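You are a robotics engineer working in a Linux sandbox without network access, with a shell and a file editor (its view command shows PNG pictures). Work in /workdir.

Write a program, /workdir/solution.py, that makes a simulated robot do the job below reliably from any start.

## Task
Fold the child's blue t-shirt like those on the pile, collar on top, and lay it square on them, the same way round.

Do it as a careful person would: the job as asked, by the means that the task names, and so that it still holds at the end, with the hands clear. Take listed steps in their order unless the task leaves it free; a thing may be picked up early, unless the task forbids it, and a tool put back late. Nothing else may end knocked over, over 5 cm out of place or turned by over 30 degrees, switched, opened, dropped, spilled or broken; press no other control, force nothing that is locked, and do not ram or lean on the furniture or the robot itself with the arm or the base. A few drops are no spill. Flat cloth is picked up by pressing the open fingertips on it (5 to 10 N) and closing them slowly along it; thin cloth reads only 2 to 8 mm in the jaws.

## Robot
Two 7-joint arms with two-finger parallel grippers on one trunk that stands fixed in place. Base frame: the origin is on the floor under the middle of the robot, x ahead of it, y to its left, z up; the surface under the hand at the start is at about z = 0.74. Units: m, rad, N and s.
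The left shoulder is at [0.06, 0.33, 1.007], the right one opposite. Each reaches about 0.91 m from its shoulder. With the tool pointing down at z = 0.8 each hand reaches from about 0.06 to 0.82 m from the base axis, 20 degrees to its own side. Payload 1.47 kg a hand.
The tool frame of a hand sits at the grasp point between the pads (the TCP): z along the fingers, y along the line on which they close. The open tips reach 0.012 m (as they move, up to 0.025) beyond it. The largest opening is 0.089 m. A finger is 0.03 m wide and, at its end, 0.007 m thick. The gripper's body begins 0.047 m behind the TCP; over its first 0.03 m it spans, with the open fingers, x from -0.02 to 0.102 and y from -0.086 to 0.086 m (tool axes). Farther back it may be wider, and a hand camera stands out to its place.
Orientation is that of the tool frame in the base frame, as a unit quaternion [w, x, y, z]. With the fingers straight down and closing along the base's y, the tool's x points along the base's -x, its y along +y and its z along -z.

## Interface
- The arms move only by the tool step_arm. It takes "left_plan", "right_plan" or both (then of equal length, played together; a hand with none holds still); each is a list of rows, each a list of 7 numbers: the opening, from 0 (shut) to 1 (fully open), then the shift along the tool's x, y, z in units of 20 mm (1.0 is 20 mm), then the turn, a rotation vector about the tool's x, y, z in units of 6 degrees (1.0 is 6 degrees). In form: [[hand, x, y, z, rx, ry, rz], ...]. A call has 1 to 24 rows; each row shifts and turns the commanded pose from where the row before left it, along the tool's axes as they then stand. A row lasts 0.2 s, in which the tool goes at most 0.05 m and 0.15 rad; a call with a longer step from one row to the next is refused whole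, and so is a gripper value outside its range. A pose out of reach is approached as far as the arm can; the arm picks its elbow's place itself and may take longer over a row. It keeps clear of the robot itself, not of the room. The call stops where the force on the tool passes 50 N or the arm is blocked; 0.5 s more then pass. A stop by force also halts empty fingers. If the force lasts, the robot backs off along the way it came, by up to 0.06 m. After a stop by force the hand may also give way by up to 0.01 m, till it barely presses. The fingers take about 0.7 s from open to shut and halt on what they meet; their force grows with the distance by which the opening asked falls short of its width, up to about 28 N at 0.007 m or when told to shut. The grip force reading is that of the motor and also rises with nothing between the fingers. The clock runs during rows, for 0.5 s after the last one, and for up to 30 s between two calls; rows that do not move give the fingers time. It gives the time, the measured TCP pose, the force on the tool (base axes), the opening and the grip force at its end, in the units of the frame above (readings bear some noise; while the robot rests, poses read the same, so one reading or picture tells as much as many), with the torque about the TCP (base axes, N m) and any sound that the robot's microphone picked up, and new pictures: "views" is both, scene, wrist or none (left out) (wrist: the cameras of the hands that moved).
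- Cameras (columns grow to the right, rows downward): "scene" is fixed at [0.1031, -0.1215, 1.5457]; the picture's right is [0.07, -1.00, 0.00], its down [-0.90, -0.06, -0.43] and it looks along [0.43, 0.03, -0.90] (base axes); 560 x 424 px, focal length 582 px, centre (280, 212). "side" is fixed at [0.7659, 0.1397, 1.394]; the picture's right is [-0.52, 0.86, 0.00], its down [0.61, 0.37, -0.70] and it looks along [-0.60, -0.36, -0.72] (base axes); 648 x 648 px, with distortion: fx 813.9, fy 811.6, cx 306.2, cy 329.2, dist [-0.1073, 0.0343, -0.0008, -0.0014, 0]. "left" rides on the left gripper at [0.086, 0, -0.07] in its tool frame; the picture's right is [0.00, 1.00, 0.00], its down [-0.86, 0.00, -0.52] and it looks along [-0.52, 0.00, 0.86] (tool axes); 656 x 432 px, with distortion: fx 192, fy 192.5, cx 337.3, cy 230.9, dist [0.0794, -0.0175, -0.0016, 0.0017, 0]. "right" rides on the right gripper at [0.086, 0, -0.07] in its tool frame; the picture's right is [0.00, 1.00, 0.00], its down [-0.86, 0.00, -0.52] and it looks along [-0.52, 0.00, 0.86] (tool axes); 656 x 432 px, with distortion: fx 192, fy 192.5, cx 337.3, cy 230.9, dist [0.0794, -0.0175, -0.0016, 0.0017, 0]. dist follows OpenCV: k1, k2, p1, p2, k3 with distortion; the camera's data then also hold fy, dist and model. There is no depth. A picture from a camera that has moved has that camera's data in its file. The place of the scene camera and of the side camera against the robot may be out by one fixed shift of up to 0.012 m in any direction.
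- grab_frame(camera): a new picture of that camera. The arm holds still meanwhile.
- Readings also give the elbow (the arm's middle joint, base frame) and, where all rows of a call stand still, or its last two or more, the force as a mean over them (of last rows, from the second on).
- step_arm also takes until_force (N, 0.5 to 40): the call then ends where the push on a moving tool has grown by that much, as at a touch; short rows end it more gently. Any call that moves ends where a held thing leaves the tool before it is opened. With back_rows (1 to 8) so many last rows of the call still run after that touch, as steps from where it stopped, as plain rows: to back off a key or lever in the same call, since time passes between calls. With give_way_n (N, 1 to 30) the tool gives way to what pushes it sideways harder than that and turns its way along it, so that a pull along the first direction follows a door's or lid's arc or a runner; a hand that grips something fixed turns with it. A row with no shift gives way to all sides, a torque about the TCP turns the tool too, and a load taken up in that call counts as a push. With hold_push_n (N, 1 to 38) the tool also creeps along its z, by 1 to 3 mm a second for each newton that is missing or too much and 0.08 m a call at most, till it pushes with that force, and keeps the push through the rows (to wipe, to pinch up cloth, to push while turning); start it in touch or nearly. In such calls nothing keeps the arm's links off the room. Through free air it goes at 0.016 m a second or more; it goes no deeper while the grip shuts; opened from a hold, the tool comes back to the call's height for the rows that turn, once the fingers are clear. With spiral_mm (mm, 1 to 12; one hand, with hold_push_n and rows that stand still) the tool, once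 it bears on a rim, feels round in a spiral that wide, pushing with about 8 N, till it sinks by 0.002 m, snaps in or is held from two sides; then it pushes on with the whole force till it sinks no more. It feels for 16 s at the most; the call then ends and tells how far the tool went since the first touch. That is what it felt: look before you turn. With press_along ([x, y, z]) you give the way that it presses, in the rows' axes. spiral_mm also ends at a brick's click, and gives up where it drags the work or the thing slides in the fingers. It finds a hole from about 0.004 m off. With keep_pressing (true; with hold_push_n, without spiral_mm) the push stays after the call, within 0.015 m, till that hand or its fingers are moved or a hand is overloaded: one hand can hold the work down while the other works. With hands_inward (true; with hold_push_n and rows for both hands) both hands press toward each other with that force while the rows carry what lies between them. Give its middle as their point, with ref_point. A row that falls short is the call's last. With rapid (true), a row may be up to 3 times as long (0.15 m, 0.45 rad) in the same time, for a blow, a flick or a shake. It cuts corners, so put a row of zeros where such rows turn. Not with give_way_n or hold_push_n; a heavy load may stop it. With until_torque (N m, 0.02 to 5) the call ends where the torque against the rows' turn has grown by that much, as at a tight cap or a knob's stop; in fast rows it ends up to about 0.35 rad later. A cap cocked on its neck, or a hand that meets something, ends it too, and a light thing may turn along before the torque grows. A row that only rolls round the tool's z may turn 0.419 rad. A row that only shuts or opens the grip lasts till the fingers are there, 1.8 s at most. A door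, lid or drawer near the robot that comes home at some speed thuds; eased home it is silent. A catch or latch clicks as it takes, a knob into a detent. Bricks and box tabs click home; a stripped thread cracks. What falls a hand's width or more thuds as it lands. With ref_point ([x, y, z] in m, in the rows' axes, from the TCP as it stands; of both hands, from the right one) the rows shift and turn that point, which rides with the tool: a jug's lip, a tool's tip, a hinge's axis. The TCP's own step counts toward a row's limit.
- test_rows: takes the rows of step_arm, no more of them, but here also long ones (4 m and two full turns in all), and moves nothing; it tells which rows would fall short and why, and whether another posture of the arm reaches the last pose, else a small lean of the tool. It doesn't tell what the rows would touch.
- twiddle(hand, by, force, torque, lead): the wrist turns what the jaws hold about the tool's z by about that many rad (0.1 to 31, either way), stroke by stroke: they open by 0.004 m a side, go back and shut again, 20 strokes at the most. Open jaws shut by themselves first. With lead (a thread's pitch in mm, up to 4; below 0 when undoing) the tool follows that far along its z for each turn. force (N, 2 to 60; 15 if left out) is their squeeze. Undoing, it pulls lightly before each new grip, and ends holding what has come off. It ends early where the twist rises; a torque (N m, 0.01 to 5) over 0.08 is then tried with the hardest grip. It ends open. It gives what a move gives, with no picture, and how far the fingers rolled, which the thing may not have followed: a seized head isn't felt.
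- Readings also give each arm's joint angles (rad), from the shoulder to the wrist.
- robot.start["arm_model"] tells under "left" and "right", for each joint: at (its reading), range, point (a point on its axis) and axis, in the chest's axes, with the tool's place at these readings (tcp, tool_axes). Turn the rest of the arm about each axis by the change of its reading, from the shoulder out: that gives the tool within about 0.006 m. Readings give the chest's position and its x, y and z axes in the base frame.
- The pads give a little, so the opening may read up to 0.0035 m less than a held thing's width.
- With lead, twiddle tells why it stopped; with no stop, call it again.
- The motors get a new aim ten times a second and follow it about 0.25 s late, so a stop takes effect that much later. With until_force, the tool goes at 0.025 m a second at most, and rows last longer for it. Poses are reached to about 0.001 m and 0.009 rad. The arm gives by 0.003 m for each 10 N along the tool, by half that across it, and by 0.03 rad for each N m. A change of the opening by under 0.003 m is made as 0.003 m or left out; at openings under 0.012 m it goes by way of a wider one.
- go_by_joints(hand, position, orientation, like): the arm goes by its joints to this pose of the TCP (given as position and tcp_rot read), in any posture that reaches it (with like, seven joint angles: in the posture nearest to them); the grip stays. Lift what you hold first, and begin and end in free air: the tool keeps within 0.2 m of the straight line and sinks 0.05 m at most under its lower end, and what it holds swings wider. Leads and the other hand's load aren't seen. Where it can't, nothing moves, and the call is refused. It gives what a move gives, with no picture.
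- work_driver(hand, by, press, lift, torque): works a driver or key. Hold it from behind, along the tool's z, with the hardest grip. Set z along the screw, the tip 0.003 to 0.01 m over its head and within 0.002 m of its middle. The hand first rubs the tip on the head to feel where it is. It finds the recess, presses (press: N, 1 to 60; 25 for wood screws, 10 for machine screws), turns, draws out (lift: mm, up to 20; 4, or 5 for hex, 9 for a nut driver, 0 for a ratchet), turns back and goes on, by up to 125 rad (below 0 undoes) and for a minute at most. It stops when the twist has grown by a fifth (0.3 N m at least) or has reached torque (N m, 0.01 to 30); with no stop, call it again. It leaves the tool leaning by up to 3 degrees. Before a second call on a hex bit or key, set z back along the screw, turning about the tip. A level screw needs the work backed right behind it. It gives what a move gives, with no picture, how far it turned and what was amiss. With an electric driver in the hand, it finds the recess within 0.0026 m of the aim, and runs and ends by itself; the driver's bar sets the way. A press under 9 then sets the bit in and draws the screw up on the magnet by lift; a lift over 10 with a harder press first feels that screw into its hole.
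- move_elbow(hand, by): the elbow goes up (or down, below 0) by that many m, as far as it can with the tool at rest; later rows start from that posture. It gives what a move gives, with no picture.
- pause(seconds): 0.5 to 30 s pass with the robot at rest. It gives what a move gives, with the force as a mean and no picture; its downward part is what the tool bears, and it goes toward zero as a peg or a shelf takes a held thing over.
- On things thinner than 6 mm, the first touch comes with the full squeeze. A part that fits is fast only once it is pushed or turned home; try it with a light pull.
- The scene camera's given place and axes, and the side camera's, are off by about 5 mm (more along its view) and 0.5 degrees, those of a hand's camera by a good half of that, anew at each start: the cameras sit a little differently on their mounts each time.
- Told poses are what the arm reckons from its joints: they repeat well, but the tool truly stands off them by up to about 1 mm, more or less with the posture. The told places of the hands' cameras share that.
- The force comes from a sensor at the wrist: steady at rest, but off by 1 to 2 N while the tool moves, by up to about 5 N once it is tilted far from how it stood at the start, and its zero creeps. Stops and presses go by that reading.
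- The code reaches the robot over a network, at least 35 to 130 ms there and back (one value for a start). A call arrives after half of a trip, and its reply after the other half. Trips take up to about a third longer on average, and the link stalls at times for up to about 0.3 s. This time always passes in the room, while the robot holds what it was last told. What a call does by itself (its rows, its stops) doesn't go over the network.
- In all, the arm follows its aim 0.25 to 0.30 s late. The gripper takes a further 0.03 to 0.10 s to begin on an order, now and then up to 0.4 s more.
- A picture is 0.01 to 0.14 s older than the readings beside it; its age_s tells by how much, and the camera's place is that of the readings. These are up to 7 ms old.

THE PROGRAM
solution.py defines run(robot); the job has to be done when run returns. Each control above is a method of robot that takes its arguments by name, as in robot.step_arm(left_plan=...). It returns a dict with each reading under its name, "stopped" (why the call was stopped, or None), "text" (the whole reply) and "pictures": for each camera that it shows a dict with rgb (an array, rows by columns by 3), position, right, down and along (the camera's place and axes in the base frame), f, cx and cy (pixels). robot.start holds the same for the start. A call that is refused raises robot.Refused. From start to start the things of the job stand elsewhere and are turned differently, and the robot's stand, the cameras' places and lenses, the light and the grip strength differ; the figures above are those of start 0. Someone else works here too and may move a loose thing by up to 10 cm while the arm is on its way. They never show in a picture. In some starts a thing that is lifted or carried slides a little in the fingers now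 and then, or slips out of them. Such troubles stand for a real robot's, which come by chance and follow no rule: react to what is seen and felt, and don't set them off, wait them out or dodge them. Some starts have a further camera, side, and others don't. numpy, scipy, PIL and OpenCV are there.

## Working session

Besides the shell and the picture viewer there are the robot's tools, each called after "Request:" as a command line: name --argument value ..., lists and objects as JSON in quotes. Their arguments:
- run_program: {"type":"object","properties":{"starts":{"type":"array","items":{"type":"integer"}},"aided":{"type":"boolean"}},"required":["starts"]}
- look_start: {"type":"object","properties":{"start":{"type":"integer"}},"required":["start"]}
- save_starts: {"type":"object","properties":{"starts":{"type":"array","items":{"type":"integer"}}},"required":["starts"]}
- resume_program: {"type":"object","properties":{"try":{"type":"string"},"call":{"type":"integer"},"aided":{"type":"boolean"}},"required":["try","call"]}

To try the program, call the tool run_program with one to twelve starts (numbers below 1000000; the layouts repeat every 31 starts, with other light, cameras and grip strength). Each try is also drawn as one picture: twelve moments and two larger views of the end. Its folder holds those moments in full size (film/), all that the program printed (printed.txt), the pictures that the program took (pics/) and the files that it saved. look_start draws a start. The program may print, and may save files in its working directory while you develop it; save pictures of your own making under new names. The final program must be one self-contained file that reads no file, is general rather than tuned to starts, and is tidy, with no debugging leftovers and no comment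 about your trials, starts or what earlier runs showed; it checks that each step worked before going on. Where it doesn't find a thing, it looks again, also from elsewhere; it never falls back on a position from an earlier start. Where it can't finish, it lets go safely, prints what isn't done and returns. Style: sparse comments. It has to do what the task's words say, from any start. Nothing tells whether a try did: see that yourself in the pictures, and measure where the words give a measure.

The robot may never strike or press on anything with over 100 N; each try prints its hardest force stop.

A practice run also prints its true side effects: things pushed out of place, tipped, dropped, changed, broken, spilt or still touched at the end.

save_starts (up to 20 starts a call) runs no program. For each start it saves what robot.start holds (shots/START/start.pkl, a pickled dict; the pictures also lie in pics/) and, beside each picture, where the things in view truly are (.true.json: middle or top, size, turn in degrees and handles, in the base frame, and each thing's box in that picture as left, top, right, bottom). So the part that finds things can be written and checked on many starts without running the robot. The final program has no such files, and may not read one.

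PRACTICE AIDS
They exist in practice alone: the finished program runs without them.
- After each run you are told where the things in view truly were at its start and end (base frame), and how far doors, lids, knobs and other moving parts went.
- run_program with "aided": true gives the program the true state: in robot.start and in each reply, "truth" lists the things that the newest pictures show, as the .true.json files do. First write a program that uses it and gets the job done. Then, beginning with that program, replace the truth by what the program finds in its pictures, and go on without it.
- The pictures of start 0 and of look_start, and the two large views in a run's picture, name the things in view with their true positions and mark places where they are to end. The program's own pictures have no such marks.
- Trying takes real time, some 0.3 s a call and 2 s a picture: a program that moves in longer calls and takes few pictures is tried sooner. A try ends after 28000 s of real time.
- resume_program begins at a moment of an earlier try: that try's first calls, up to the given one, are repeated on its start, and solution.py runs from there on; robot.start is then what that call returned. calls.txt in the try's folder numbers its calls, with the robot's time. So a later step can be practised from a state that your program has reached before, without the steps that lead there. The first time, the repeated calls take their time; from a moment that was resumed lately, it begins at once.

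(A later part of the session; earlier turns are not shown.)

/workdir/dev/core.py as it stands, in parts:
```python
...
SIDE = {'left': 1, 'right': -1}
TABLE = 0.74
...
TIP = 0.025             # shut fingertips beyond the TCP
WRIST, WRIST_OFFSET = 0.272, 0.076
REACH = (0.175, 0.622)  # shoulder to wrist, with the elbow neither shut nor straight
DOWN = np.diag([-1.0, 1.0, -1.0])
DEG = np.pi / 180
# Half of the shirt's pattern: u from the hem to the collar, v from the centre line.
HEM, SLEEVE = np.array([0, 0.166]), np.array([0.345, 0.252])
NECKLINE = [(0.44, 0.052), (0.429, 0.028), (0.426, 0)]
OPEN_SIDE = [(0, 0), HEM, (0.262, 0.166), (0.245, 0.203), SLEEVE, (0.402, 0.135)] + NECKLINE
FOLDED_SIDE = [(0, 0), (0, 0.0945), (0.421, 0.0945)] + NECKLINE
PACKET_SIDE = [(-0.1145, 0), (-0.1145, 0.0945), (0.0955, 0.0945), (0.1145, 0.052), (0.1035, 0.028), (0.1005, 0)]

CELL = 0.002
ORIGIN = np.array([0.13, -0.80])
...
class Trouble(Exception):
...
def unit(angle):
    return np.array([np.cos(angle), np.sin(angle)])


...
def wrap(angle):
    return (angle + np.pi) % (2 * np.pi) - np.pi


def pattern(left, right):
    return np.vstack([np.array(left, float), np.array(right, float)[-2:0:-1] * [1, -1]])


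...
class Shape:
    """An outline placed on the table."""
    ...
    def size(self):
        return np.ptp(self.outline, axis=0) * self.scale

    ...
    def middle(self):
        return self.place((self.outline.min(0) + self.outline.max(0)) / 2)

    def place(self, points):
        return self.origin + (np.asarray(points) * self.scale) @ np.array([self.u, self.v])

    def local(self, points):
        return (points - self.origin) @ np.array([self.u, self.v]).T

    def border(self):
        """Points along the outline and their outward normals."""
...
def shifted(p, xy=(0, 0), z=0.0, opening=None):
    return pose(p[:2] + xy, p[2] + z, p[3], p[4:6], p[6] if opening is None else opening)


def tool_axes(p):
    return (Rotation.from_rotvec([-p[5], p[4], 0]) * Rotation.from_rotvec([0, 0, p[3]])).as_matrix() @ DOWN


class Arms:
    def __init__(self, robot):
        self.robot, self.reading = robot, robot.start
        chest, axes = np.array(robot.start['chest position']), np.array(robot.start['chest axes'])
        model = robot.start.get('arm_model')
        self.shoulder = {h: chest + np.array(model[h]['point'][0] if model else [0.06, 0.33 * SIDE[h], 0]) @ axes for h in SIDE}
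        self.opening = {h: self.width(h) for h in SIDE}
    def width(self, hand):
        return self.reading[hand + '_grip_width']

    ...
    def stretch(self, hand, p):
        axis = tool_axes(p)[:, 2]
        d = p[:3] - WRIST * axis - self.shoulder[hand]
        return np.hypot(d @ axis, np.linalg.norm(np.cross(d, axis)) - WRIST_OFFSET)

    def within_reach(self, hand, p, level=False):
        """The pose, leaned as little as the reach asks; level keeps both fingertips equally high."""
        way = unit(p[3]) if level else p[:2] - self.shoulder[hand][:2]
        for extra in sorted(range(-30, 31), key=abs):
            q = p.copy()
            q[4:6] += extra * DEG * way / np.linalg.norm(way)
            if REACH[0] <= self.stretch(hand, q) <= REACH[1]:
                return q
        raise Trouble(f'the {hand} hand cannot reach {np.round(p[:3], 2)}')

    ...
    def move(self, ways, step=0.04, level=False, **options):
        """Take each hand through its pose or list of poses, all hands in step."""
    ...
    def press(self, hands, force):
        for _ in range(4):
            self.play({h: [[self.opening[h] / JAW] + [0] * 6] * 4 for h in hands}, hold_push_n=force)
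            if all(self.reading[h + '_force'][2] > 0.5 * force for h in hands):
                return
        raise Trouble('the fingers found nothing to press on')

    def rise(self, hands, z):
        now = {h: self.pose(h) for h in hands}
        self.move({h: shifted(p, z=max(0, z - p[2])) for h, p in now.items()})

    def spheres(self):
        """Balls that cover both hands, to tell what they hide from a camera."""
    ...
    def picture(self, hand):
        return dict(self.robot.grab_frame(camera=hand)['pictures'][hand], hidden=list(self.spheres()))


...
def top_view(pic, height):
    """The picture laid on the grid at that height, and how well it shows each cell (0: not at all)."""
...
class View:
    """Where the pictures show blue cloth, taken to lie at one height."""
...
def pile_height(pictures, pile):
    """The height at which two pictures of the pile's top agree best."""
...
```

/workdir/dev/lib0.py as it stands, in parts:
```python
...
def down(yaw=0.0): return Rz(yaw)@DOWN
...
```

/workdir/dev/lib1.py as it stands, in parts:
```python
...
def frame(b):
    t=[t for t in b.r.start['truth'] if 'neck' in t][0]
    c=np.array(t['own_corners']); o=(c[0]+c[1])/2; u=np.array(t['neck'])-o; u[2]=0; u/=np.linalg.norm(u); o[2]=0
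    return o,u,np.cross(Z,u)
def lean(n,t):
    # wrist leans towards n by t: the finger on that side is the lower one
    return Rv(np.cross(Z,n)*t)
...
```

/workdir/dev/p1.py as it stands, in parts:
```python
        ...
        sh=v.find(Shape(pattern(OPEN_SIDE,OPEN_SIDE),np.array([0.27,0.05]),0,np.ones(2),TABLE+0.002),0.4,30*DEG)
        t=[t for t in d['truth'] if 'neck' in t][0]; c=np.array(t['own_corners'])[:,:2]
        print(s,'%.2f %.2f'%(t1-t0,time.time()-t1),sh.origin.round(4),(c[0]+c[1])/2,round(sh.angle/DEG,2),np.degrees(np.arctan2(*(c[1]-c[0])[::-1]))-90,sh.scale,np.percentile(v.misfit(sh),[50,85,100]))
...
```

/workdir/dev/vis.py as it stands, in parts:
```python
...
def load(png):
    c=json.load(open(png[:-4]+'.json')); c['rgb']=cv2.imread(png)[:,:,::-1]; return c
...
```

View /workdir/out/p.png

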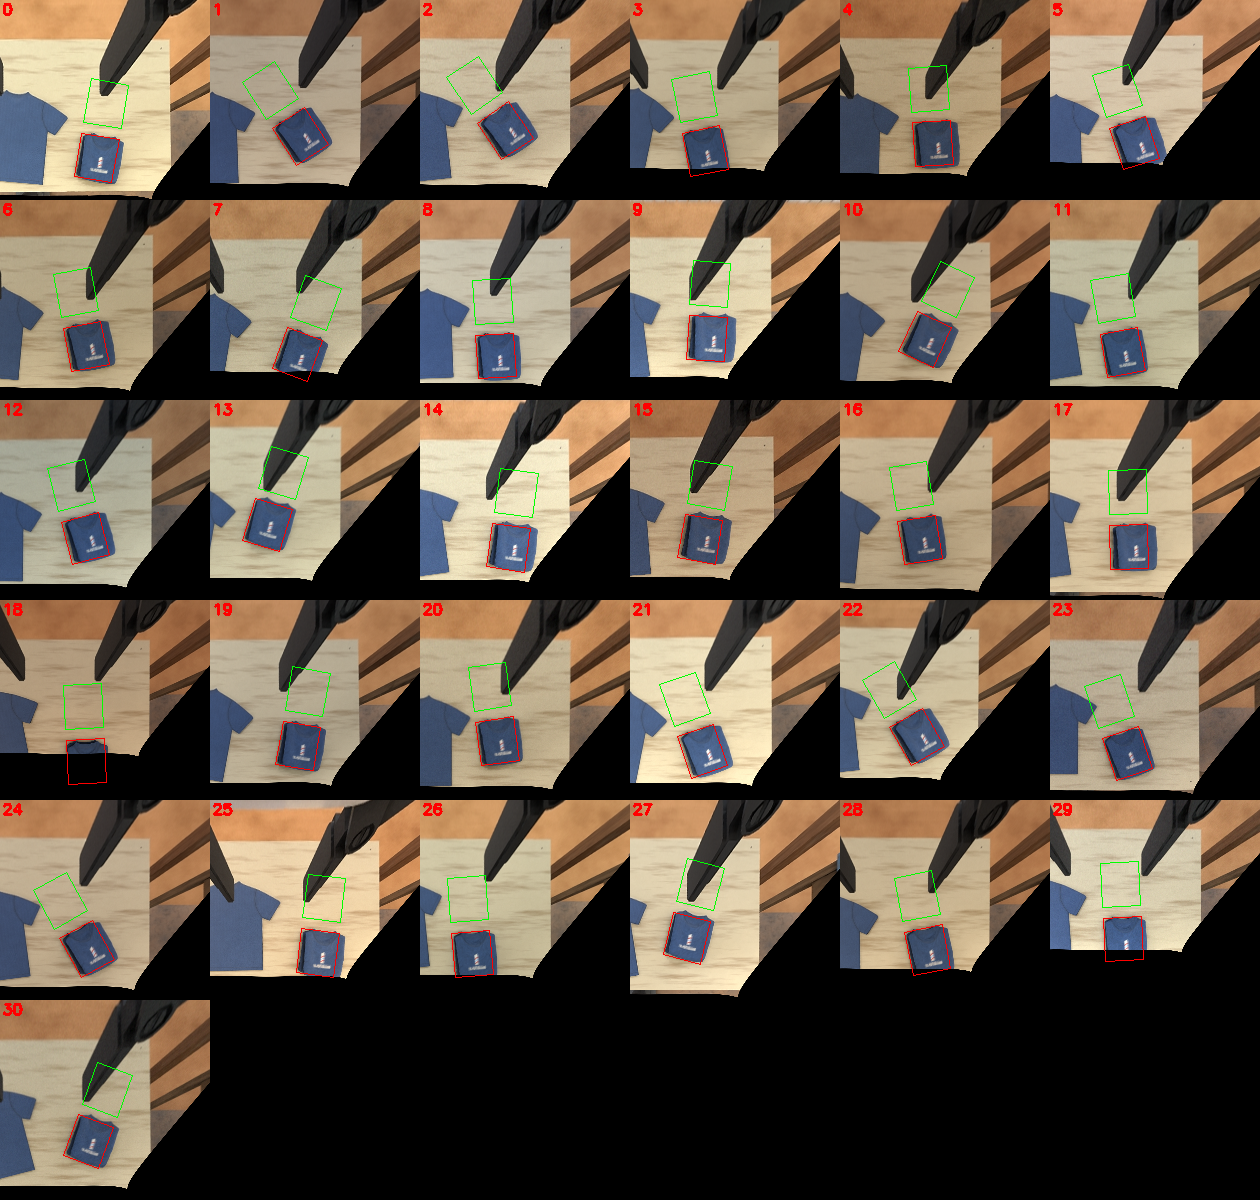

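```bash
cd /workdir; python - <<'E'
s=open('dev/core.py').read()
s=s.replace("""HEM, SLEEVE = np.array([0, 0.166]), np.array([0.345, 0.252])
NECKLINE = [(0.44, 0.052), (0.429, 0.028), (0.426, 0)]
OPEN_SIDE = [(0, 0), HEM, (0.262, 0.166), (0.245, 0.203), SLEEVE, (0.402, 0.135)] + NECKLINE
FOLDED_SIDE = [(0, 0), (0, 0.0945), (0.421, 0.0945)] + NECKLINE
PACKET_SIDE = [(-0.1145, 0), (-0.1145, 0.0945), (0.0955, 0.0945), (0.1145, 0.052), (0.1035, 0.028), (0.1005, 0)]
""","""NECKLINE = [(0.432, 0.066), (0.44, 0.053), (0.429, 0.028), (0.426, 0)]
OPEN_SIDE = [(0, 0), (0, 0.165), (0.261, 0.167), (0.246, 0.205), (0.335, 0.263), (0.391, 0.165)] + NECKLINE
FOLDED_SIDE = [(0, 0), (0, 0.0945), (0.421, 0.0945)] + NECKLINE
PACKET_SIDE = [(-0.11, 0), (-0.11, 0.072), (-0.1, 0.086), (0.088, 0.09), (0.11, 0.05), (0.101, 0.028), (0.098, 0)]
""")
s=s.replace('''def tool_axes(p):
    return (Rotation.from_rotvec([-p[5], p[4], 0]) * Rotation.from_rotvec([0, 0, p[3]])).as_matrix() @ DOWN
''','''def tool_axes(p):
    return (Rotation.from_rotvec([-p[5], p[4], 0]) * Rotation.from_rotvec([0, 0, p[3]])).as_matrix() @ DOWN


def overhead(xy, z, yaw):
    """The pose that has the hand's camera at this place, with a free view down."""
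    p = pose(xy, z, yaw, 13 * DEG * unit(yaw))
    p[:3] += tool_axes(p) @ ([0, 0, TIP] - CAMERA)
    return p
''')
s=s.replace("WRIST, WRIST_OFFSET","CAMERA = np.array([0.086, 0, -0.07])\nWRIST, WRIST_OFFSET",1)
open('dev/core.py','w').write(s)
E
cat > dev/job.py <<'E'


# ---------------------------------------------------------------- the job

@dataclass
class Grip:
    """A pinch on the cloth's edge, given in the shape's own frame."""
    edge: tuple
    outward: float
    yaw: float
    bite: float
    lean: float
    splay: float = 0.0

    def pose(self, shape, z):
        out = unit(shape.angle + self.outward)
        opening = self.bite + 0.01
        return pose(shape.place(self.edge) + out * (opening / 2 - self.bite), z, shape.angle + self.yaw,
                    out * self.lean + shape.v * self.splay, opening)


class Job:
    def __init__(self, robot):
        self.arms = Arms(robot)
        self.shirt = Shape(pattern(OPEN_SIDE, OPEN_SIDE), np.array([0.28, 0.0]), 0.0, np.ones(2), TABLE + 0.002)
        self.pile = None

    # looking

    def look(self, ways):
        self.arms.rise(SIDE, TABLE + 0.16)
        self.arms.move(ways)
        return [self.arms.picture(hand) for hand in ways]

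    def parked(self, hand):
        return pose((0.42, 0.3 * SIDE[hand]), TABLE + 0.26, np.pi * SIDE[hand])

    def wide_looks(self):
        for x, y in (0, 0), (0.06, 0.1), (-0.06, -0.12):
            y += np.clip(self.shirt.middle[1], -0.05, 0.05)
            yield self.look({h: overhead((0.53 + x, y + 0.19 * s), TABLE + 0.44, np.pi * s) for h, s in SIDE.items()})

    def find_shirt(self, outline, free=3):
        for pictures in self.wide_looks():
            found = View(pictures, self.shirt.height).find(replace(self.shirt, outline=outline), 0.35, 35 * DEG, free)
            if found:
                self.shirt = found
                return pictures
        raise Trouble('the shirt does not lie as it should')

    def find_pile(self):
        guess = Shape(pattern(PACKET_SIDE, PACKET_SIDE), np.array([0.45, -0.3]), 0.0, np.ones(2), TABLE + 0.03)
        for pictures in self.wide_looks():
            rough = View(pictures, guess.height).search(guess, 1.0, 90 * DEG)
            spots = [rough.middle + (0, y) for y in (0.06, -0.06, 0)]
            *pair, above = (self.look({'right': overhead(xy, TABLE + 0.32, -np.pi)})[0] for xy in spots)
            rough.height = pile_height(pair, rough) - 0.006
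            view = View([above], rough.height)
            rough = view.search(rough, 0.15, 90 * DEG)
            fits = [view.fit(replace(rough, angle=wrap(rough.angle + k * np.pi / 2))) for k in range(4)]
            self.pile = min(fits, key=lambda fit: view.misfit(fit).mean())
            if view.matches(self.pile):
                return
        raise Trouble('no pile in view')

    def find_packet(self):
        """Look down on the folded shirt."""
        for offset in (0, 0), (-0.04, 0.08), (-0.08, -0.05):
            spot = self.shirt.middle + offset
            pictures = self.look({'right': overhead(spot, TABLE + 0.32, -np.pi)})
            found = View(pictures, self.shirt.height).find(self.shirt, 0.15, 25 * DEG)
            if found:
                self.shirt = found
                return
        raise Trouble('the folded shirt does not lie as it should')

    # handling

    def locate(self, hand, shape, grip, tolerance):
        """The shape as the hand's camera sees it near the grip."""
        view, near = View([self.arms.picture(hand)], shape.height), shape.place(grip.edge)
        seen = view.fit(shape, 2, near, 0.11)
        if np.linalg.norm(seen.origin - shape.origin) > tolerance or not view.matches(seen, near, 0.09):
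            raise Trouble('the shirt is not where it was')
        return seen

    def pinch(self, grips, clearance=0.06):
        """Pinch the shirt's edge; the inner fingers stay put while the outer ones gather the cloth."""
        arms = self.arms
        arms.move({h: [g.pose(self.shirt, TABLE + z) for z in (0.16, clearance)] for h, g in grips.items()})
        shapes = {h: self.locate(h, self.shirt, g, 0.025) for h, g in grips.items()}
        arms.move({h: g.pose(shapes[h], TABLE + 0.011) for h, g in grips.items()}, step=0.03)
        arms.press(grips, 6)
        for h, g in grips.items():
            self.locate(h, shapes[h], g, 0.015)
        ways = {}
        for h, g in grips.items():
            p = arms.pose(h)
            inward = -unit(shapes[h].angle + g.outward) * (p[6] - 0.004) / 2
            ways[h] = [shifted(p, inward * k, opening=p[6] * (1 - k)) for k in np.minimum(np.arange(1, 10) / 8, 1)]
        arms.move(ways, hold_push_n=6)
        if min(arms.width(h) for h in grips) < 0.0015:
            raise Trouble('the pinch caught too little cloth')
        return shapes

    def release(self, backs, opening):
        """Open and sweep each hand back, low, so that the pinched edge falls flat."""
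        sweep = (0.1, 0, 0.5), (0.3, 0, 1), (0.65, 0, 1), (1, 0.003, 1), (1.25, 0.02, 1), (1.25, 0.06, 1)
        now = {h: self.arms.pose(h) for h in backs}
        self.arms.move({h: [shifted(now[h], back * k, z, opening * o) for k, z, o in sweep] for h, back in backs.items()})

    def slide(self, hand, spot, yaw, route, clearance):
        """Press on a spot of the shirt and take it through the route's origins and angles."""
        arms = self.arms

        def on(shape, z):
            return pose(shape.place(spot), z, shape.angle + yaw)

        other = 'left' if hand == 'right' else 'right'
        arms.move({hand: on(self.shirt, TABLE + 0.16), other: self.parked(other)}, level=True)
        arms.move({hand: on(self.shirt, TABLE + clearance)}, level=True)
        arms.press([hand], 5)
        z = arms.pose(hand)[2]
        shapes = [replace(self.shirt, origin=origin, angle=angle) for origin, angle in route]
        arms.move({hand: [on(shape, z) for shape in shapes]}, step=0.025, level=True, hold_push_n=5)
        self.shirt = shapes[-1]

    def bring_in_reach(self, grips, x):
        """Slide the shirt to lie straight before the robot, unless the grips are in easy reach."""
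        for _ in range(3):
            if all(self.arms.stretch(h, g.pose(self.shirt, TABLE)) < REACH[1] for h, g in grips.items()):
                return
            goal = replace(self.shirt, origin=np.array([x, 0.0]), angle=0.0)
            while gap(goal, self.pile) < 0.05:
                goal.origin += (0, 0.005)
            hand = 'left' if self.shirt.middle[1] > 0 else 'right'
            self.slide(hand, (0.18, 0), 1.5 * np.pi * SIDE[hand], [(goal.origin, goal.angle)], 0.012)
            self.find_shirt(self.shirt.outline)

    # steps

    def fold_side(self, far, outline):
        """The far hand takes its own side's sleeve, the other one the hem's corner."""
        s, near = SIDE[far], 'left' if far == 'right' else 'right'
        slant = {near: 0, far: 10 * DEG}
        edges = {near: (0.018, 0.165 * s), far: (0.343, 0.254 * s)}
        grips = {h: Grip(edges[h], s * (np.pi / 2 - slant[h]), np.pi * SIDE[h] - s * slant[h], 0.025, 6 * DEG) for h in SIDE}
        self.bring_in_reach(grips, self.shirt.origin[0])
        crease = self.pile.size[1] / 2 + 0.003
        ways = {}
        for h, shape in self.pinch(grips).items():
            p, out = self.arms.pose(h), s * shape.v
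            radius = s * shape.local(p[:2])[1] - crease
            ways[h] = [pose(p[:2] + out * (radius * (np.cos(k * np.pi) - 1) + 0.018 * k),
                            p[2] + 0.002 + 0.8 * radius * np.sin(k * np.pi) + 0.008 * k,
                            p[3] + 2 * s * slant[h] * k, p[4:6] * (1 - k), 0) for k in np.arange(1, 13) / 12]
        self.arms.move(ways)
        self.release({h: -0.036 * s * self.shirt.v for h in SIDE}, 0.021)
        self.find_shirt(outline)

    def fold_across(self):
        """Take both shoulders down to the hem."""
        grips = {h: Grip((0.428, 0.066 * s), 0, 1.5 * np.pi * s, 0.028, 7 * DEG, 3 * DEG * s) for h, s in SIDE.items()}
        self.bring_in_reach(grips, 0.225)
        shirt = self.shirt
        self.arms.move({h: shifted(g.pose(shirt, TABLE + 0.2), (-0.08, 0.06 * SIDE[h])) for h, g in grips.items()})
        self.pinch(grips)
        # Drawn away from the table's edge first, so that the collar comes down on the table.
        draw = max(0, 0.29 - shirt.origin[0]) * shirt.u
        crease = 0.184
        ways = {}
        for h in SIDE:
            p = self.arms.pose(h)
            radius = shirt.local(p[:2])[0] - crease
            splay = shirt.v * grips[h].splay
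            ways[h] = [shifted(p, z=0.015), shifted(p, draw, 0.015)]
            ways[h] += [pose(p[:2] + draw + shirt.u * (radius * (np.cos(k * np.pi) - 1) + 0.028 * k),
                             p[2] + 0.75 * radius * np.sin(k * np.pi) + 0.012 * k,
                             p[3], splay + shirt.u * (7 - 17 * k) * DEG, 0) for k in np.arange(1, 15) / 14]
        self.arms.move(ways, step=0.045)
        self.release({h: -0.035 * shirt.u for h in SIDE}, 0.027)
        self.shirt = Shape(self.pile.outline, shirt.place((0.085, 0)) + draw, shirt.angle + np.pi, self.pile.scale, TABLE + 0.018)
        self.arms.rise(SIDE, TABLE + 0.16)
        self.arms.move({'left': shifted(self.arms.pose('left'), (0.05, 0.2), 0.1)})
        self.arms.move({'left': self.parked('left')})
        self.find_packet()

    def set_behind_pile(self):
        """Turn the packet like the pile and slide it round to the pile's collar end."""
        for _ in range(3):
            pile, packet = self.pile, self.shirt
            behind = (pile.size[0] + packet.size[0]) / 2 + 0.055
            u, v = pile.local(packet.middle)
            turn = (packet.angle - pile.angle + np.pi / 2) % (2 * np.pi) - np.pi / 2
            if abs(u - behind) < 0.02 and abs(v) < 0.015 and abs(turn) < 5 * DEG:
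                return
            self.shirt = replace(packet, angle=pile.angle + turn)
            route = [(np.clip(u, 0.17, behind), 0.27), (behind + 0.005, 0.19)] if v > 0.2 else []
            route = [(pile.origin + a * pile.u + b * pile.v, pile.angle) for a, b in route + [(behind, 0)]]
            self.slide('right', (-0.025, 0), -np.pi, route, 0.02)
            self.find_packet()
        raise Trouble('the folded shirt does not line up with the pile')

    def draw_onto_pile(self):
        arms, pile, packet = self.arms, self.pile, self.shirt
        grip = Grip((packet.outline[0, 0], 0), np.pi, -1.5 * np.pi, 0.036, 10 * DEG)
        self.pinch({'right': grip}, 0.09)
        start = arms.pose('right')
        end = pile.origin - pile.u * (packet.size[0] / 2 - 0.019) + pile.v * packet.local(start[:2])[1]
        top = pile.height + 0.012
        course = (0.05, 0.038), (0.3, 0.043), (0.5, 0.028), (0.75, 0.015), (1, 0.01)
        arms.move({'right': [pose(start[:2] + (end - start[:2]) * k, top + z, pile.angle + grip.yaw, -30 * DEG * pile.u, 0)
                             for k, z in course]}, step=0.02)
        p = arms.pose('right')
        arms.move({'right': [shifted(p, -pile.u * back, z, opening) for back, z, opening in
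                             ((0.004, 0, 0.022), (0.012, 0, 0.04), (0.024, 0.01, 0.04), (0.036, 0.03, 0.04), (0.04, 0.09, 0.04))]})
        self.look({'right': overhead(pile.middle, TABLE + 0.34, -np.pi)})

    def do(self):
        self.find_shirt(self.shirt.outline, free=5)
        self.find_pile()
        self.find_shirt(self.shirt.outline, free=5)
        self.fold_side('right', pattern(OPEN_SIDE, FOLDED_SIDE))
        self.fold_side('left', pattern(FOLDED_SIDE, FOLDED_SIDE))
        self.fold_across()
        self.set_behind_pile()
        self.draw_onto_pile()


def gap(a, b):
    return cKDTree(a.border()[0]).query(b.border()[0])[0].min()


def run(robot):
    try:
        Job(robot).do()
    except Trouble as trouble:
        print('Not done:', trouble)
E
cat > dev/mock.py <<'E'
# kinematic mock: checks python errors, reach, hand clearance on all layouts
import sys,json,pickle,importlib.util,numpy as np
from scipy.spatial.transform import Rotation as Rot
spec=importlib.util.spec_from_file_location('sol',sys.argv[1]); S=importlib.util.module_from_spec(spec); sys.modules['sol']=S; spec.loader.exec_module(S)
L=json.load(open('/workdir/dev/layouts.json'))
class R:
    class Refused(Exception): pass
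    def __init__(s,n):
        s.start=pickle.load(open(f'/workdir/shots/{n}/start.pkl','rb')); s.r=dict(s.start); s.t=0; s.calls=0; s.gap=(9,''); s.j7=0; s.lean={}
        s.yaw={h:0.0 for h in S.SIDE}; s.tag=''; s.st={}
    def step_arm(s,**kw):
        r=dict(s.r); n=0; s.calls+=1
        n=max(len(kw.get(h+'_plan',[])) for h in S.SIDE); assert 1<=n<=24
        for i in range(n):
            for h in S.SIDE:
                if h+'_plan' not in kw: continue
                row=np.array(kw[h+'_plan'][i]); assert 0<=row[0]<=1 and np.linalg.norm(row[1:4])<=2.5 and np.linalg.norm(row[4:])*6*S.DEG<=0.15,(s.tag,row)
                w,x,y,z=r[h+'_tcp_rot']; A=Rot.from_quat([x,y,z,w]); p=np.array(r[h+'_position'])+A.apply(row[1:4]*0.02); A=A*Rot.from_rotvec(row[4:]*6*S.DEG)
                x,y,z,w=A.as_quat(); r[h+'_tcp_rot']=[w,x,y,z]; r[h+'_position']=p; r[h+'_grip_width']=max(row[0]*0.0888,0.003)
                M=A.as_matrix(); yw=np.arctan2(-M[0,1],M[1,1]); s.yaw[h]+=S.wrap(yw-s.yaw[h]); o=p-[0.06,0.33*S.SIDE[h],0]
                j=-np.pi+S.SIDE[h]*(s.yaw[h]-np.arctan2(o[1],o[0])); r[h+'_joint angles']=[0]*6+[j]
                if s.calls>2: s.j7=max(s.j7,abs(j))
                if p[2]<0.86: s.lean[s.tag]=max(s.lean.get(s.tag,0),round(np.degrees(np.arccos(min(1,-M[2,2])))))
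                r[h+'_force']=[0,0,kw.get('hold_push_n',0)]
            s.arms.reading=r; b=list(s.arms.spheres()); k=len(b)//2; c=np.array([q[0] for q in b]); q=np.array([q[1] for q in b])
            g=(np.linalg.norm(c[:k,None]-c[None,k:],axis=2)-q[:k,None]-q[None,k:]).min()
            s.st[s.tag]=min(s.st.get(s.tag,9),round(g*1000))
        s.t+=n*0.2+0.5; r['stopped']=None; s.r=r; return r
    def grab_frame(s,camera): return {'pictures':{camera:{}}}
class FakeView:
    def __init__(s,p,h): pass
    def search(s,shape,*a): return S.replace(shape,origin=PILE[0],angle=PILE[1]) if abs(shape.size[0]-0.22)<0.05 else shape
    def fit(s,shape,*a,**k): return shape
    def find(s,shape,*a,**k):
        global HEM
        if HEM: shape=S.replace(shape,origin=HEM[0],angle=HEM[1]); HEM=None
        return shape
    def misfit(s,shape,*a,**k): return np.array([abs(S.wrap(shape.angle-PILE[1]))])
    def matches(s,*a,**k): return True
S.View=FakeView; S.pile_height=lambda *a:0.775
for name in ('fold_side','fold_across','set_behind_pile','draw_onto_pile','slide'):
    def wrapit(name,f):
        def g(self,*a,**k):
            r=self.arms.robot; old=r.tag; r.tag=name[:6]+(a[0][0] if a and isinstance(a[0],str) else '')+('P' if old.startswith('set') else ''); out=f(self,*a,**k); r.tag=old; return out
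        setattr(S.Job,name,g)
    wrapit(name,getattr(S.Job,name))
for n in (map(int,sys.argv[2:]) if sys.argv[2:] else range(31)):
    l=L[str(n)]; HEM=(np.array(l['hem']),l['a']); PILE=(np.array(l['pc']),l['pa'])
    r=R(n); j=S.Job(r); r.arms=j.arms; msg=''
    try: j.do()
    except S.Trouble as e: msg='TROUBLE %s %s'%(r.tag,e)
    print(n,'t%.0f j7 %.1f'%(r.t,r.j7),'lean',' '.join(f'{k}:{v}' for k,v in r.lean.items() if k),'gap',' '.join(f'{k}:{v}' for k,v in r.st.items() if v<40),msg)
E
cat dev/core.py dev/job.py > dev/full.py; python dev/mock.py dev/full.py
```

```text
0 t124 j7 2.6 lean fold_sr:6 fold_sl:6 slider:0 fold_a:10 sliderP:0 set_be:0 draw_o:30 gap :9 fold_sr:9 fold_sl:9 slider:9 fold_a:9 sliderP:9 set_be:9 draw_o:9 
1 t110 j7 2.6 lean fold_sr:6 fold_sl:6 fold_a:10 sliderP:0 set_be:0 draw_o:30 gap :9 fold_sr:9 fold_sl:9 fold_a:9 sliderP:9 set_be:9 draw_o:9 
2 t121 j7 2.6 lean fold_sr:6 fold_sl:6 slidel:0 fold_a:10 sliderP:0 set_be:0 draw_o:30 gap :9 fold_sr:9 fold_sl:9 slidel:9 fold_a:9 sliderP:9 set_be:9 draw_o:9 
3 t122 j7 2.6 lean fold_sr:6 fold_sl:6 slidel:0 fold_a:10 sliderP:0 set_be:0 draw_o:30 gap :9 fold_sr:9 fold_sl:9 slidel:9 fold_a:9 sliderP:9 set_be:9 draw_o:9 
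4 t112 j7 2.6 lean fold_sr:6 fold_sl:6 fold_a:10 sliderP:0 set_be:0 draw_o:30 gap :9 fold_sr:9 fold_sl:9 fold_a:9 sliderP:9 set_be:9 draw_o:9 
5 t111 j7 2.6 lean fold_sr:6 fold_sl:6 fold_a:10 sliderP:0 set_be:0 draw_o:30 gap :9 fold_sr:9 fold_sl:9 fold_a:9 sliderP:9 set_be:9 draw_o:9 
6 t122 j7 2.6 lean fold_sr:6 fold_sl:6 slidel:0 fold_a:10 sliderP:0 set_be:0 draw_o:30 gap :9 fold_sr:9 fold_sl:9 slidel:9 fold_a:9 sliderP:9 set_be:9 draw_o:9 
7 t114 j7 2.9 lean fold_sr:6 fold_sl:6 fold_a:10 sliderP:0 set_be:0 draw_o:30 gap :9 fold_sr:9 fold_sl:9 fold_a:9 sliderP:9 set_be:9 draw_o:9 
8 t113 j7 2.6 lean fold_sr:6 fold_sl:6 slidel:0 fold_a:10 sliderP:0 set_be:0 draw_o:10 gap :9 fold_sr:9 fold_sl:9 slidel:9 fold_a:9 sliderP:9 set_be:9 draw_o:9 TROUBLE draw_o the right hand cannot reach [ 0.28 -0.38  0.79]
9 t124 j7 2.6 lean fold_sr:9 fold_sl:6 slidel:0 fold_a:10 sliderP:0 set_be:0 draw_o:30 gap :9 fold_sr:9 fold_sl:9 slidel:9 fold_a:9 sliderP:9 set_be:9 draw_o:9 
10 t125 j7 2.6 lean fold_sr:6 fold_sl:6 slidel:0 fold_a:10 sliderP:2 set_be:0 draw_o:30 gap :9 fold_sr:9 fold_sl:9 slidel:9 fold_a:9 sliderP:9 set_be:9 draw_o:9 
11 t122 j7 2.6 lean fold_sr:6 fold_sl:6 slidel:0 fold_a:10 sliderP:0 set_be:0 draw_o:30 gap :9 fold_sr:9 fold_sl:9 slidel:9 fold_a:9 sliderP:9 set_be:9 draw_o:9 
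12 t122 j7 2.6 lean fold_sr:6 fold_sl:6 slidel:0 fold_a:10 sliderP:0 set_be:0 draw_o:30 gap :9 fold_sr:9 fold_sl:9 slidel:9 fold_a:9 sliderP:9 set_be:9 draw_o:9 
13 t135 j7 2.6 lean fold_sr:22 slidel:0 fold_sl:6 slider:0 fold_a:10 sliderP:21 set_be:4 draw_o:30 gap :9 fold_sr:9 slidel:9 fold_sl:9 slider:9 fold_a:9 sliderP:9 set_be:9 draw_o:9 
14 t124 j7 2.6 lean fold_sr:6 fold_sl:6 slidel:0 fold_a:10 sliderP:0 set_be:0 draw_o:30 gap :9 fold_sr:9 fold_sl:9 slidel:9 fold_a:9 sliderP:9 set_be:9 draw_o:9 
15 t124 j7 2.6 lean fold_sr:10 fold_sl:6 slidel:0 fold_a:10 sliderP:0 set_be:0 draw_o:30 gap :9 fold_sr:9 fold_sl:9 slidel:9 fold_a:9 sliderP:9 set_be:9 draw_o:9 
16 t123 j7 2.6 lean fold_sr:6 fold_sl:6 slidel:0 fold_a:10 sliderP:0 set_be:0 draw_o:30 gap :9 fold_sr:9 fold_sl:9 slidel:9 fold_a:9 sliderP:9 set_be:9 draw_o:9 
17 t123 j7 2.6 lean fold_sr:9 fold_sl:6 slidel:0 fold_a:10 sliderP:0 set_be:0 draw_o:30 gap :9 fold_sr:9 fold_sl:9 slidel:9 fold_a:9 sliderP:9 set_be:9 draw_o:9 
18 t124 j7 2.6 lean fold_sr:6 fold_sl:6 slidel:0 fold_a:10 sliderP:0 set_be:0 draw_o:30 gap :9 fold_sr:9 fold_sl:9 slidel:9 fold_a:9 sliderP:9 set_be:9 draw_o:9 
19 t124 j7 2.6 lean fold_sr:6 fold_sl:6 slidel:0 fold_a:10 sliderP:0 set_be:0 draw_o:30 gap :9 fold_sr:9 fold_sl:9 slidel:9 fold_a:9 sliderP:9 set_be:9 draw_o:9 
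20 t111 j7 2.6 lean fold_sr:6 fold_sl:6 fold_a:10 sliderP:0 set_be:0 draw_o:30 gap :9 fold_sr:9 fold_sl:9 fold_a:9 sliderP:9 set_be:9 draw_o:9 
21 t133 j7 2.6 lean fold_sr:7 slidel:0 fold_sl:6 slider:0 fold_a:10 sliderP:0 set_be:0 draw_o:30 gap :9 fold_sr:9 slidel:9 fold_sl:9 slider:9 fold_a:9 sliderP:9 set_be:9 draw_o:9 
22 t122 j7 2.6 lean fold_sr:12 fold_sl:6 slidel:0 fold_a:10 sliderP:0 set_be:0 draw_o:30 gap :9 fold_sr:9 fold_sl:9 slidel:9 fold_a:9 sliderP:9 set_be:9 draw_o:9 
23 t122 j7 2.6 lean fold_sr:6 fold_sl:6 slidel:0 fold_a:10 sliderP:0 set_be:0 draw_o:30 gap :9 fold_sr:9 fold_sl:9 slidel:9 fold_a:9 sliderP:9 set_be:9 draw_o:9 
24 t121 j7 2.6 lean fold_sr:6 fold_sl:6 slidel:0 fold_a:10 sliderP:0 set_be:0 draw_o:30 gap :9 fold_sr:9 fold_sl:9 slidel:9 fold_a:9 sliderP:9 set_be:9 draw_o:9 
25 t125 j7 2.6 lean fold_sr:6 fold_sl:15 slider:0 fold_a:10 sliderP:0 set_be:0 draw_o:30 gap :9 fold_sr:9 fold_sl:9 slider:9 fold_a:9 sliderP:9 set_be:9 draw_o:9 
26 t113 j7 2.6 lean fold_sr:24 fold_sl:6 slidel:0 fold_a:10 sliderP:0 set_be:0 draw_o:10 gap :9 fold_sr:9 fold_sl:9 slidel:9 fold_a:9 sliderP:9 set_be:9 draw_o:9 TROUBLE draw_o the right hand cannot reach [ 0.29 -0.27  0.79]
27 t1 j7 0.0 lean  gap :9 TROUBLE  the left hand fell short of its aim
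28 t112 j7 2.6 lean fold_sr:6 fold_sl:6 fold_a:10 sliderP:0 set_be:0 draw_o:30 gap :9 fold_sr:9 fold_sl:9 fold_a:9 sliderP:9 set_be:9 draw_o:9 
29 t123 j7 2.6 lean fold_sr:15 fold_sl:6 slidel:0 fold_a:10 sliderP:0 set_be:0 draw_o:30 gap :9 fold_sr:9 fold_sl:9 slidel:9 fold_a:9 sliderP:9 set_be:9 draw_o:9 
30 t126 j7 2.6 lean fold_sr:6 fold_sl:6 slidel:0 fold_a:10 sliderP:0 set_be:0 draw_o:30 gap :9 fold_sr:4 fold_sl:9 slidel:9 fold_a:9 sliderP:9 set_be:9 draw_o:9 
```

```bash
cd /workdir; python - <<'E'
s=open('dev/mock.py').read()
s=s.replace("s.st.get(s.tag,9)","s.st.get(s.tag,999)").replace("r.arms=j.arms;","r.arms=j.arms; r.yaw={h:j.arms.pose(h)[3] for h in S.SIDE};")
open('dev/mock.py','w').write(s)
s=open('dev/core.py').read()
s=s.replace("range(-30, 31)","range(-30, 51)")
open('dev/core.py','w').write(s)
E
cat > dev/overlay.py <<'E'


# ======== development overlay ========
import pickle as _pk, traceback as _tb
_LOG = open('log.txt', 'w', buffering=1)
_S = {'n': 0, 'truth': [], 'k': 0, 'job': None}


def _log(*a):
    print('%6.1f' % _S['job'].arms.reading['t'] if _S['job'] else '', *a, file=_LOG)


def _f(sh):
    return '(%.3f %.3f) %.1f size %.3f %.3f h %.3f' % (*sh.origin, sh.angle / DEG, *sh.size, sh.height)


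def _truth():
    for t in _S['truth']:
        if 'neck' in t:
            _log('     T', 'own', [c[:2] for c in t['own_corners']], 'cor', [c[:2] for c in t['corners']], 'top', t['top_z'], 'neck', t['neck'])
        elif 'folded' in t['name'] and t['centre'][2] > 0.76:
            _log('     P', t['centre'], t['yaw'] + 90)


def _picture(self, hand):
    r = self.robot.grab_frame(camera=hand)
    _S['truth'] = r.get('truth', [])
    _S['n'] += 1
    pic = dict(r['pictures'][hand], hidden=list(self.spheres()), n=_S['n'])
    _pk.dump({k: v for k, v in pic.items() if k != 'rgb'}, open('h%03d.pkl' % _S['n'], 'wb'))
    return pic


Arms.picture = _picture
_view_init, _matches = View.__init__, View.matches


def _vi(self, pictures, height):
    _view_init(self, pictures, height)
    self.pictures, self.h = pictures, height


def _m(self, shape, near=None, radius=None):
    ok = _matches(self, shape, near, radius)
    _S['k'] += 1
    mis = self.misfit(shape, near, radius)
    _log('   fit', _S['k'], 'pics', [p['n'] for p in self.pictures], _f(shape), 'mis', np.percentile(mis, [50, 85, 100]).round(4).tolist(), len(mis), '' if ok else 'NO MATCH')
    tot = W = 0
    for p in self.pictures:
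        rgb, w = top_view(p, self.h)
        tot, W = tot + rgb * w[..., None], W + w
    im = np.uint8(255 * np.clip(tot / np.maximum(W, 1e-9)[..., None] / 255, 0, 1) ** 0.8)[..., ::-1].copy()
    half = 0.3 if shape.size[0] > 0.3 and near is None else 0.15
    k = 0.3 / half
    im = cv2.resize(im, None, fx=k, fy=k, interpolation=cv2.INTER_CUBIC)
    px = lambda p: np.int32(np.round(((np.asarray(p) - ORIGIN) / CELL + 0.5) * k - 0.5))[..., ::-1]
    cv2.polylines(im, [px(shape.place(shape.outline))], True, (0, 0, 255), 1)
    c = px(shape.middle if near is None else near)
    im = cv2.getRectSubPix(im, (300, 300), (float(c[0]) + .5, float(c[1]) + .5))[::-1, ::-1].copy()
    cv2.putText(im, str(_S['k']), (3, 14), 0, 0.5, (0, 255, 0) if ok else (0, 0, 255), 2)
    cv2.imwrite('fit%03d.png' % _S['k'], im)
    return ok


View.__init__, View.matches = _vi, _m


def _wrap(cls, name, after=None):
    f = getattr(cls, name)

    def g(self, *a, **k):
        if cls is Job:
            _S['job'] = self
            if not after: _log('>', name, *[x for x in a if isinstance(x, str)])
        try:
            out = f(self, *a, **k)
        except Trouble as e:
            _log('!!', name, e)
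            raise
        if after:
            after(self, *a)
        return out
    setattr(cls, name, g)


for _n in ('fold_side', 'fold_across', 'set_behind_pile', 'draw_onto_pile', 'slide'):
    _wrap(Job, _n)
for _n in ('find_shirt', 'find_packet'):
    _wrap(Job, _n, lambda s, *a: (_log('  shirt', _f(s.shirt)), _truth()))
_wrap(Job, 'find_pile', lambda s, *a: (_log('  pile', _f(s.pile)), _truth()))
_play = Arms.play


def _p(self, plans, **o):
    _S['calls'] = _S.get('calls', 0) + 1
    try:
        _play(self, plans, **o)
    finally:
        r = self.reading
        if o or r['stopped'] or min(self.opening[h] for h in plans) < 0.001:
            _log('      call', _S['calls'] + _S['n'], *['%s tip %s F %s w %.4f' % (h[0], self.pose(h)[:3].round(3).tolist(), r[h + '_force'], self.width(h)) for h in plans], r['stopped'] or '')


Arms.play = _p
_run = run


def run(robot):
    try:
        (globals().get('trial') or _run)(robot)
    except Exception:
        print(_tb.format_exc()[-600:])
    _truth()
E
cat > dev/fits.py <<'E'
import sys,glob,cv2,numpy as np
# fits.py run[,run..] cols [from to]
fs=[]
for r in sys.argv[1].split(','):
    run=sorted(glob.glob(f'/workdir/runs/{r}')+glob.glob(f'/workdir/runs/{r}_*'))[0]; f=sorted(glob.glob(run+'/fit*.png'))
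    fs+=f[int(sys.argv[3]):(int(sys.argv[4]) if len(sys.argv)>4 else None)] if len(sys.argv)>3 else f
cols=int(sys.argv[2]); ims=[cv2.imread(f) for f in fs]
while len(ims)%cols: ims.append(ims[0]*0)
cv2.imwrite('/workdir/out/f.png',np.vstack([np.hstack(ims[i:i+cols]) for i in range(0,len(ims),cols)]))
E
cat > mk.sh <<'E'
cd /workdir; cat dev/core.py dev/job.py > dev/full.py; cat dev/full.py dev/overlay.py $1 > solution.py
E
sh mk.sh; python dev/mock.py dev/full.py 8 26 27 30 13 18 0
```

```text
8 t123 j7 2.6 lean fold_sr:6 fold_sl:6 slidel:0 fold_a:10 sliderP:0 set_be:0 draw_o:30 gap fold_sr:34 fold_a:23 
26 t123 j7 2.6 lean fold_sr:24 fold_sl:6 slidel:0 fold_a:10 sliderP:0 set_be:0 draw_o:30 gap fold_sr:14 fold_a:23 
27 t125 j7 2.6 lean fold_sr:17 fold_sl:6 slidel:0 fold_a:10 sliderP:4 set_be:0 draw_o:30 gap fold_sr:14 fold_a:23 
30 t126 j7 2.6 lean fold_sr:6 fold_sl:6 slidel:0 fold_a:10 sliderP:0 set_be:0 draw_o:30 gap fold_sr:4 fold_a:23 
13 t135 j7 2.6 lean fold_sr:22 slidel:0 fold_sl:6 slider:0 fold_a:10 sliderP:21 set_be:4 draw_o:30 gap fold_sl:37 fold_a:23 
18 t124 j7 2.6 lean fold_sr:6 fold_sl:6 slidel:0 fold_a:10 sliderP:0 set_be:0 draw_o:30 gap fold_sr:12 fold_a:23 
0 t124 j7 2.6 lean fold_sr:6 fold_sl:6 slider:0 fold_a:10 sliderP:0 set_be:0 draw_o:30 gap fold_sl:26 fold_a:23 
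```

Request:
run_program --starts '[12,13,18]' --aided true

```text
start 12: the program ran to its end; ended at 120 s after 85 calls; force stops 0; side effects: none; picture: runs/018_start12/film.png
truly, at the start (base frame, m): small blue t-shirt middle [0.475, 0.057, 0.742], its own corners (two of the hem, then the upper outer ends) [[0.242, -0.108, 0.742], [0.245, 0.225, 0.742], [0.592, 0.309, 0.743], [0.588, -0.196, 0.743]], the middle of its top edge [0.678, 0.056, 0.742], 100% lying open; folded blue t-shirt middle [0.458, -0.428, 0.771], turned -75.0 degrees; folded blue t-shirt middle [0.468, -0.415, 0.75], turned -77.0 degrees
truly, at the end (base frame, m): small blue t-shirt middle [0.378, 0.009, 0.753], its own corners (two of the hem, then the upper outer ends) [[0.302, -0.054, 0.749], [0.3, 0.055, 0.749], [0.402, 0.018, 0.745], [0.4, 0.017, 0.746]], the middle of its top edge [0.242, 0.005, 0.742], 32% lying open; wash basket middle [0.62, 0.56, 0.782], turned -90.0 degrees
Not done: the folded shirt does not lie as it should

start 13: the program ran to its end; ended at 185 s after 121 calls; force stops 0; side effects: none; picture: runs/018_start13/film.png
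truly, at the start (base frame, m): small blue t-shirt middle [0.531, 0.145, 0.742], its own corners (two of the hem, then the upper outer ends) [[0.275, 0.02, 0.742], [0.331, 0.349, 0.742], [0.687, 0.374, 0.743], [0.601, -0.123, 0.743]], the middle of its top edge [0.731, 0.111, 0.742], 100% lying open; folded blue t-shirt middle [0.523, -0.287, 0.771], turned -107.0 degrees; folded blue t-shirt middle [0.532, -0.286, 0.75], turned -109.0 degrees
truly, at the end (base frame, m): small blue t-shirt middle [0.507, -0.288, 0.794], its own corners (two of the hem, then the upper outer ends) [[0.59, -0.284, 0.802], [0.56, -0.341, 0.789], [0.533, -0.281, 0.788], [0.472, -0.282, 0.787]], the middle of its top edge [0.632, -0.334, 0.78], 31% lying open; folded blue t-shirt middle [0.521, -0.287, 0.771], turned -107.0 degrees; folded blue t-shirt middle [0.532, -0.286, 0.75], turned -109.0 degrees

start 18: the program ran to its end; ended at 29 s after 23 calls; force stops 0; side effects: none; picture: runs/018_start18/film.png
truly, at the start (base frame, m): small blue t-shirt middle [0.484, 0.046, 0.742], its own corners (two of the hem, then the upper outer ends) [[0.288, -0.161, 0.742], [0.225, 0.166, 0.742], [0.549, 0.316, 0.743], [0.645, -0.18, 0.743]], the middle of its top edge [0.683, 0.085, 0.742], 100% lying open; folded blue t-shirt middle [0.341, -0.431, 0.771], turned -87.0 degrees; folded blue t-shirt middle [0.352, -0.425, 0.75], turned -90.0 degrees; wash basket middle [0.62, 0.56, 0.782], turned -90.0 degrees
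truly, at the end (base frame, m): small blue t-shirt middle [0.484, 0.046, 0.742], its own corners (two of the hem, then the upper outer ends) [[0.288, -0.161, 0.742], [0.225, 0.166, 0.742], [0.549, 0.316, 0.743], [0.645, -0.18, 0.743]], the middle of its top edge [0.683, 0.085, 0.742], 100% lying open; folded blue t-shirt middle [0.341, -0.431, 0.771], turned -87.0 degrees; folded blue t-shirt middle [0.352, -0.425, 0.75], turned -90.0 degrees
Not done: the left hand fell short of its aim
```

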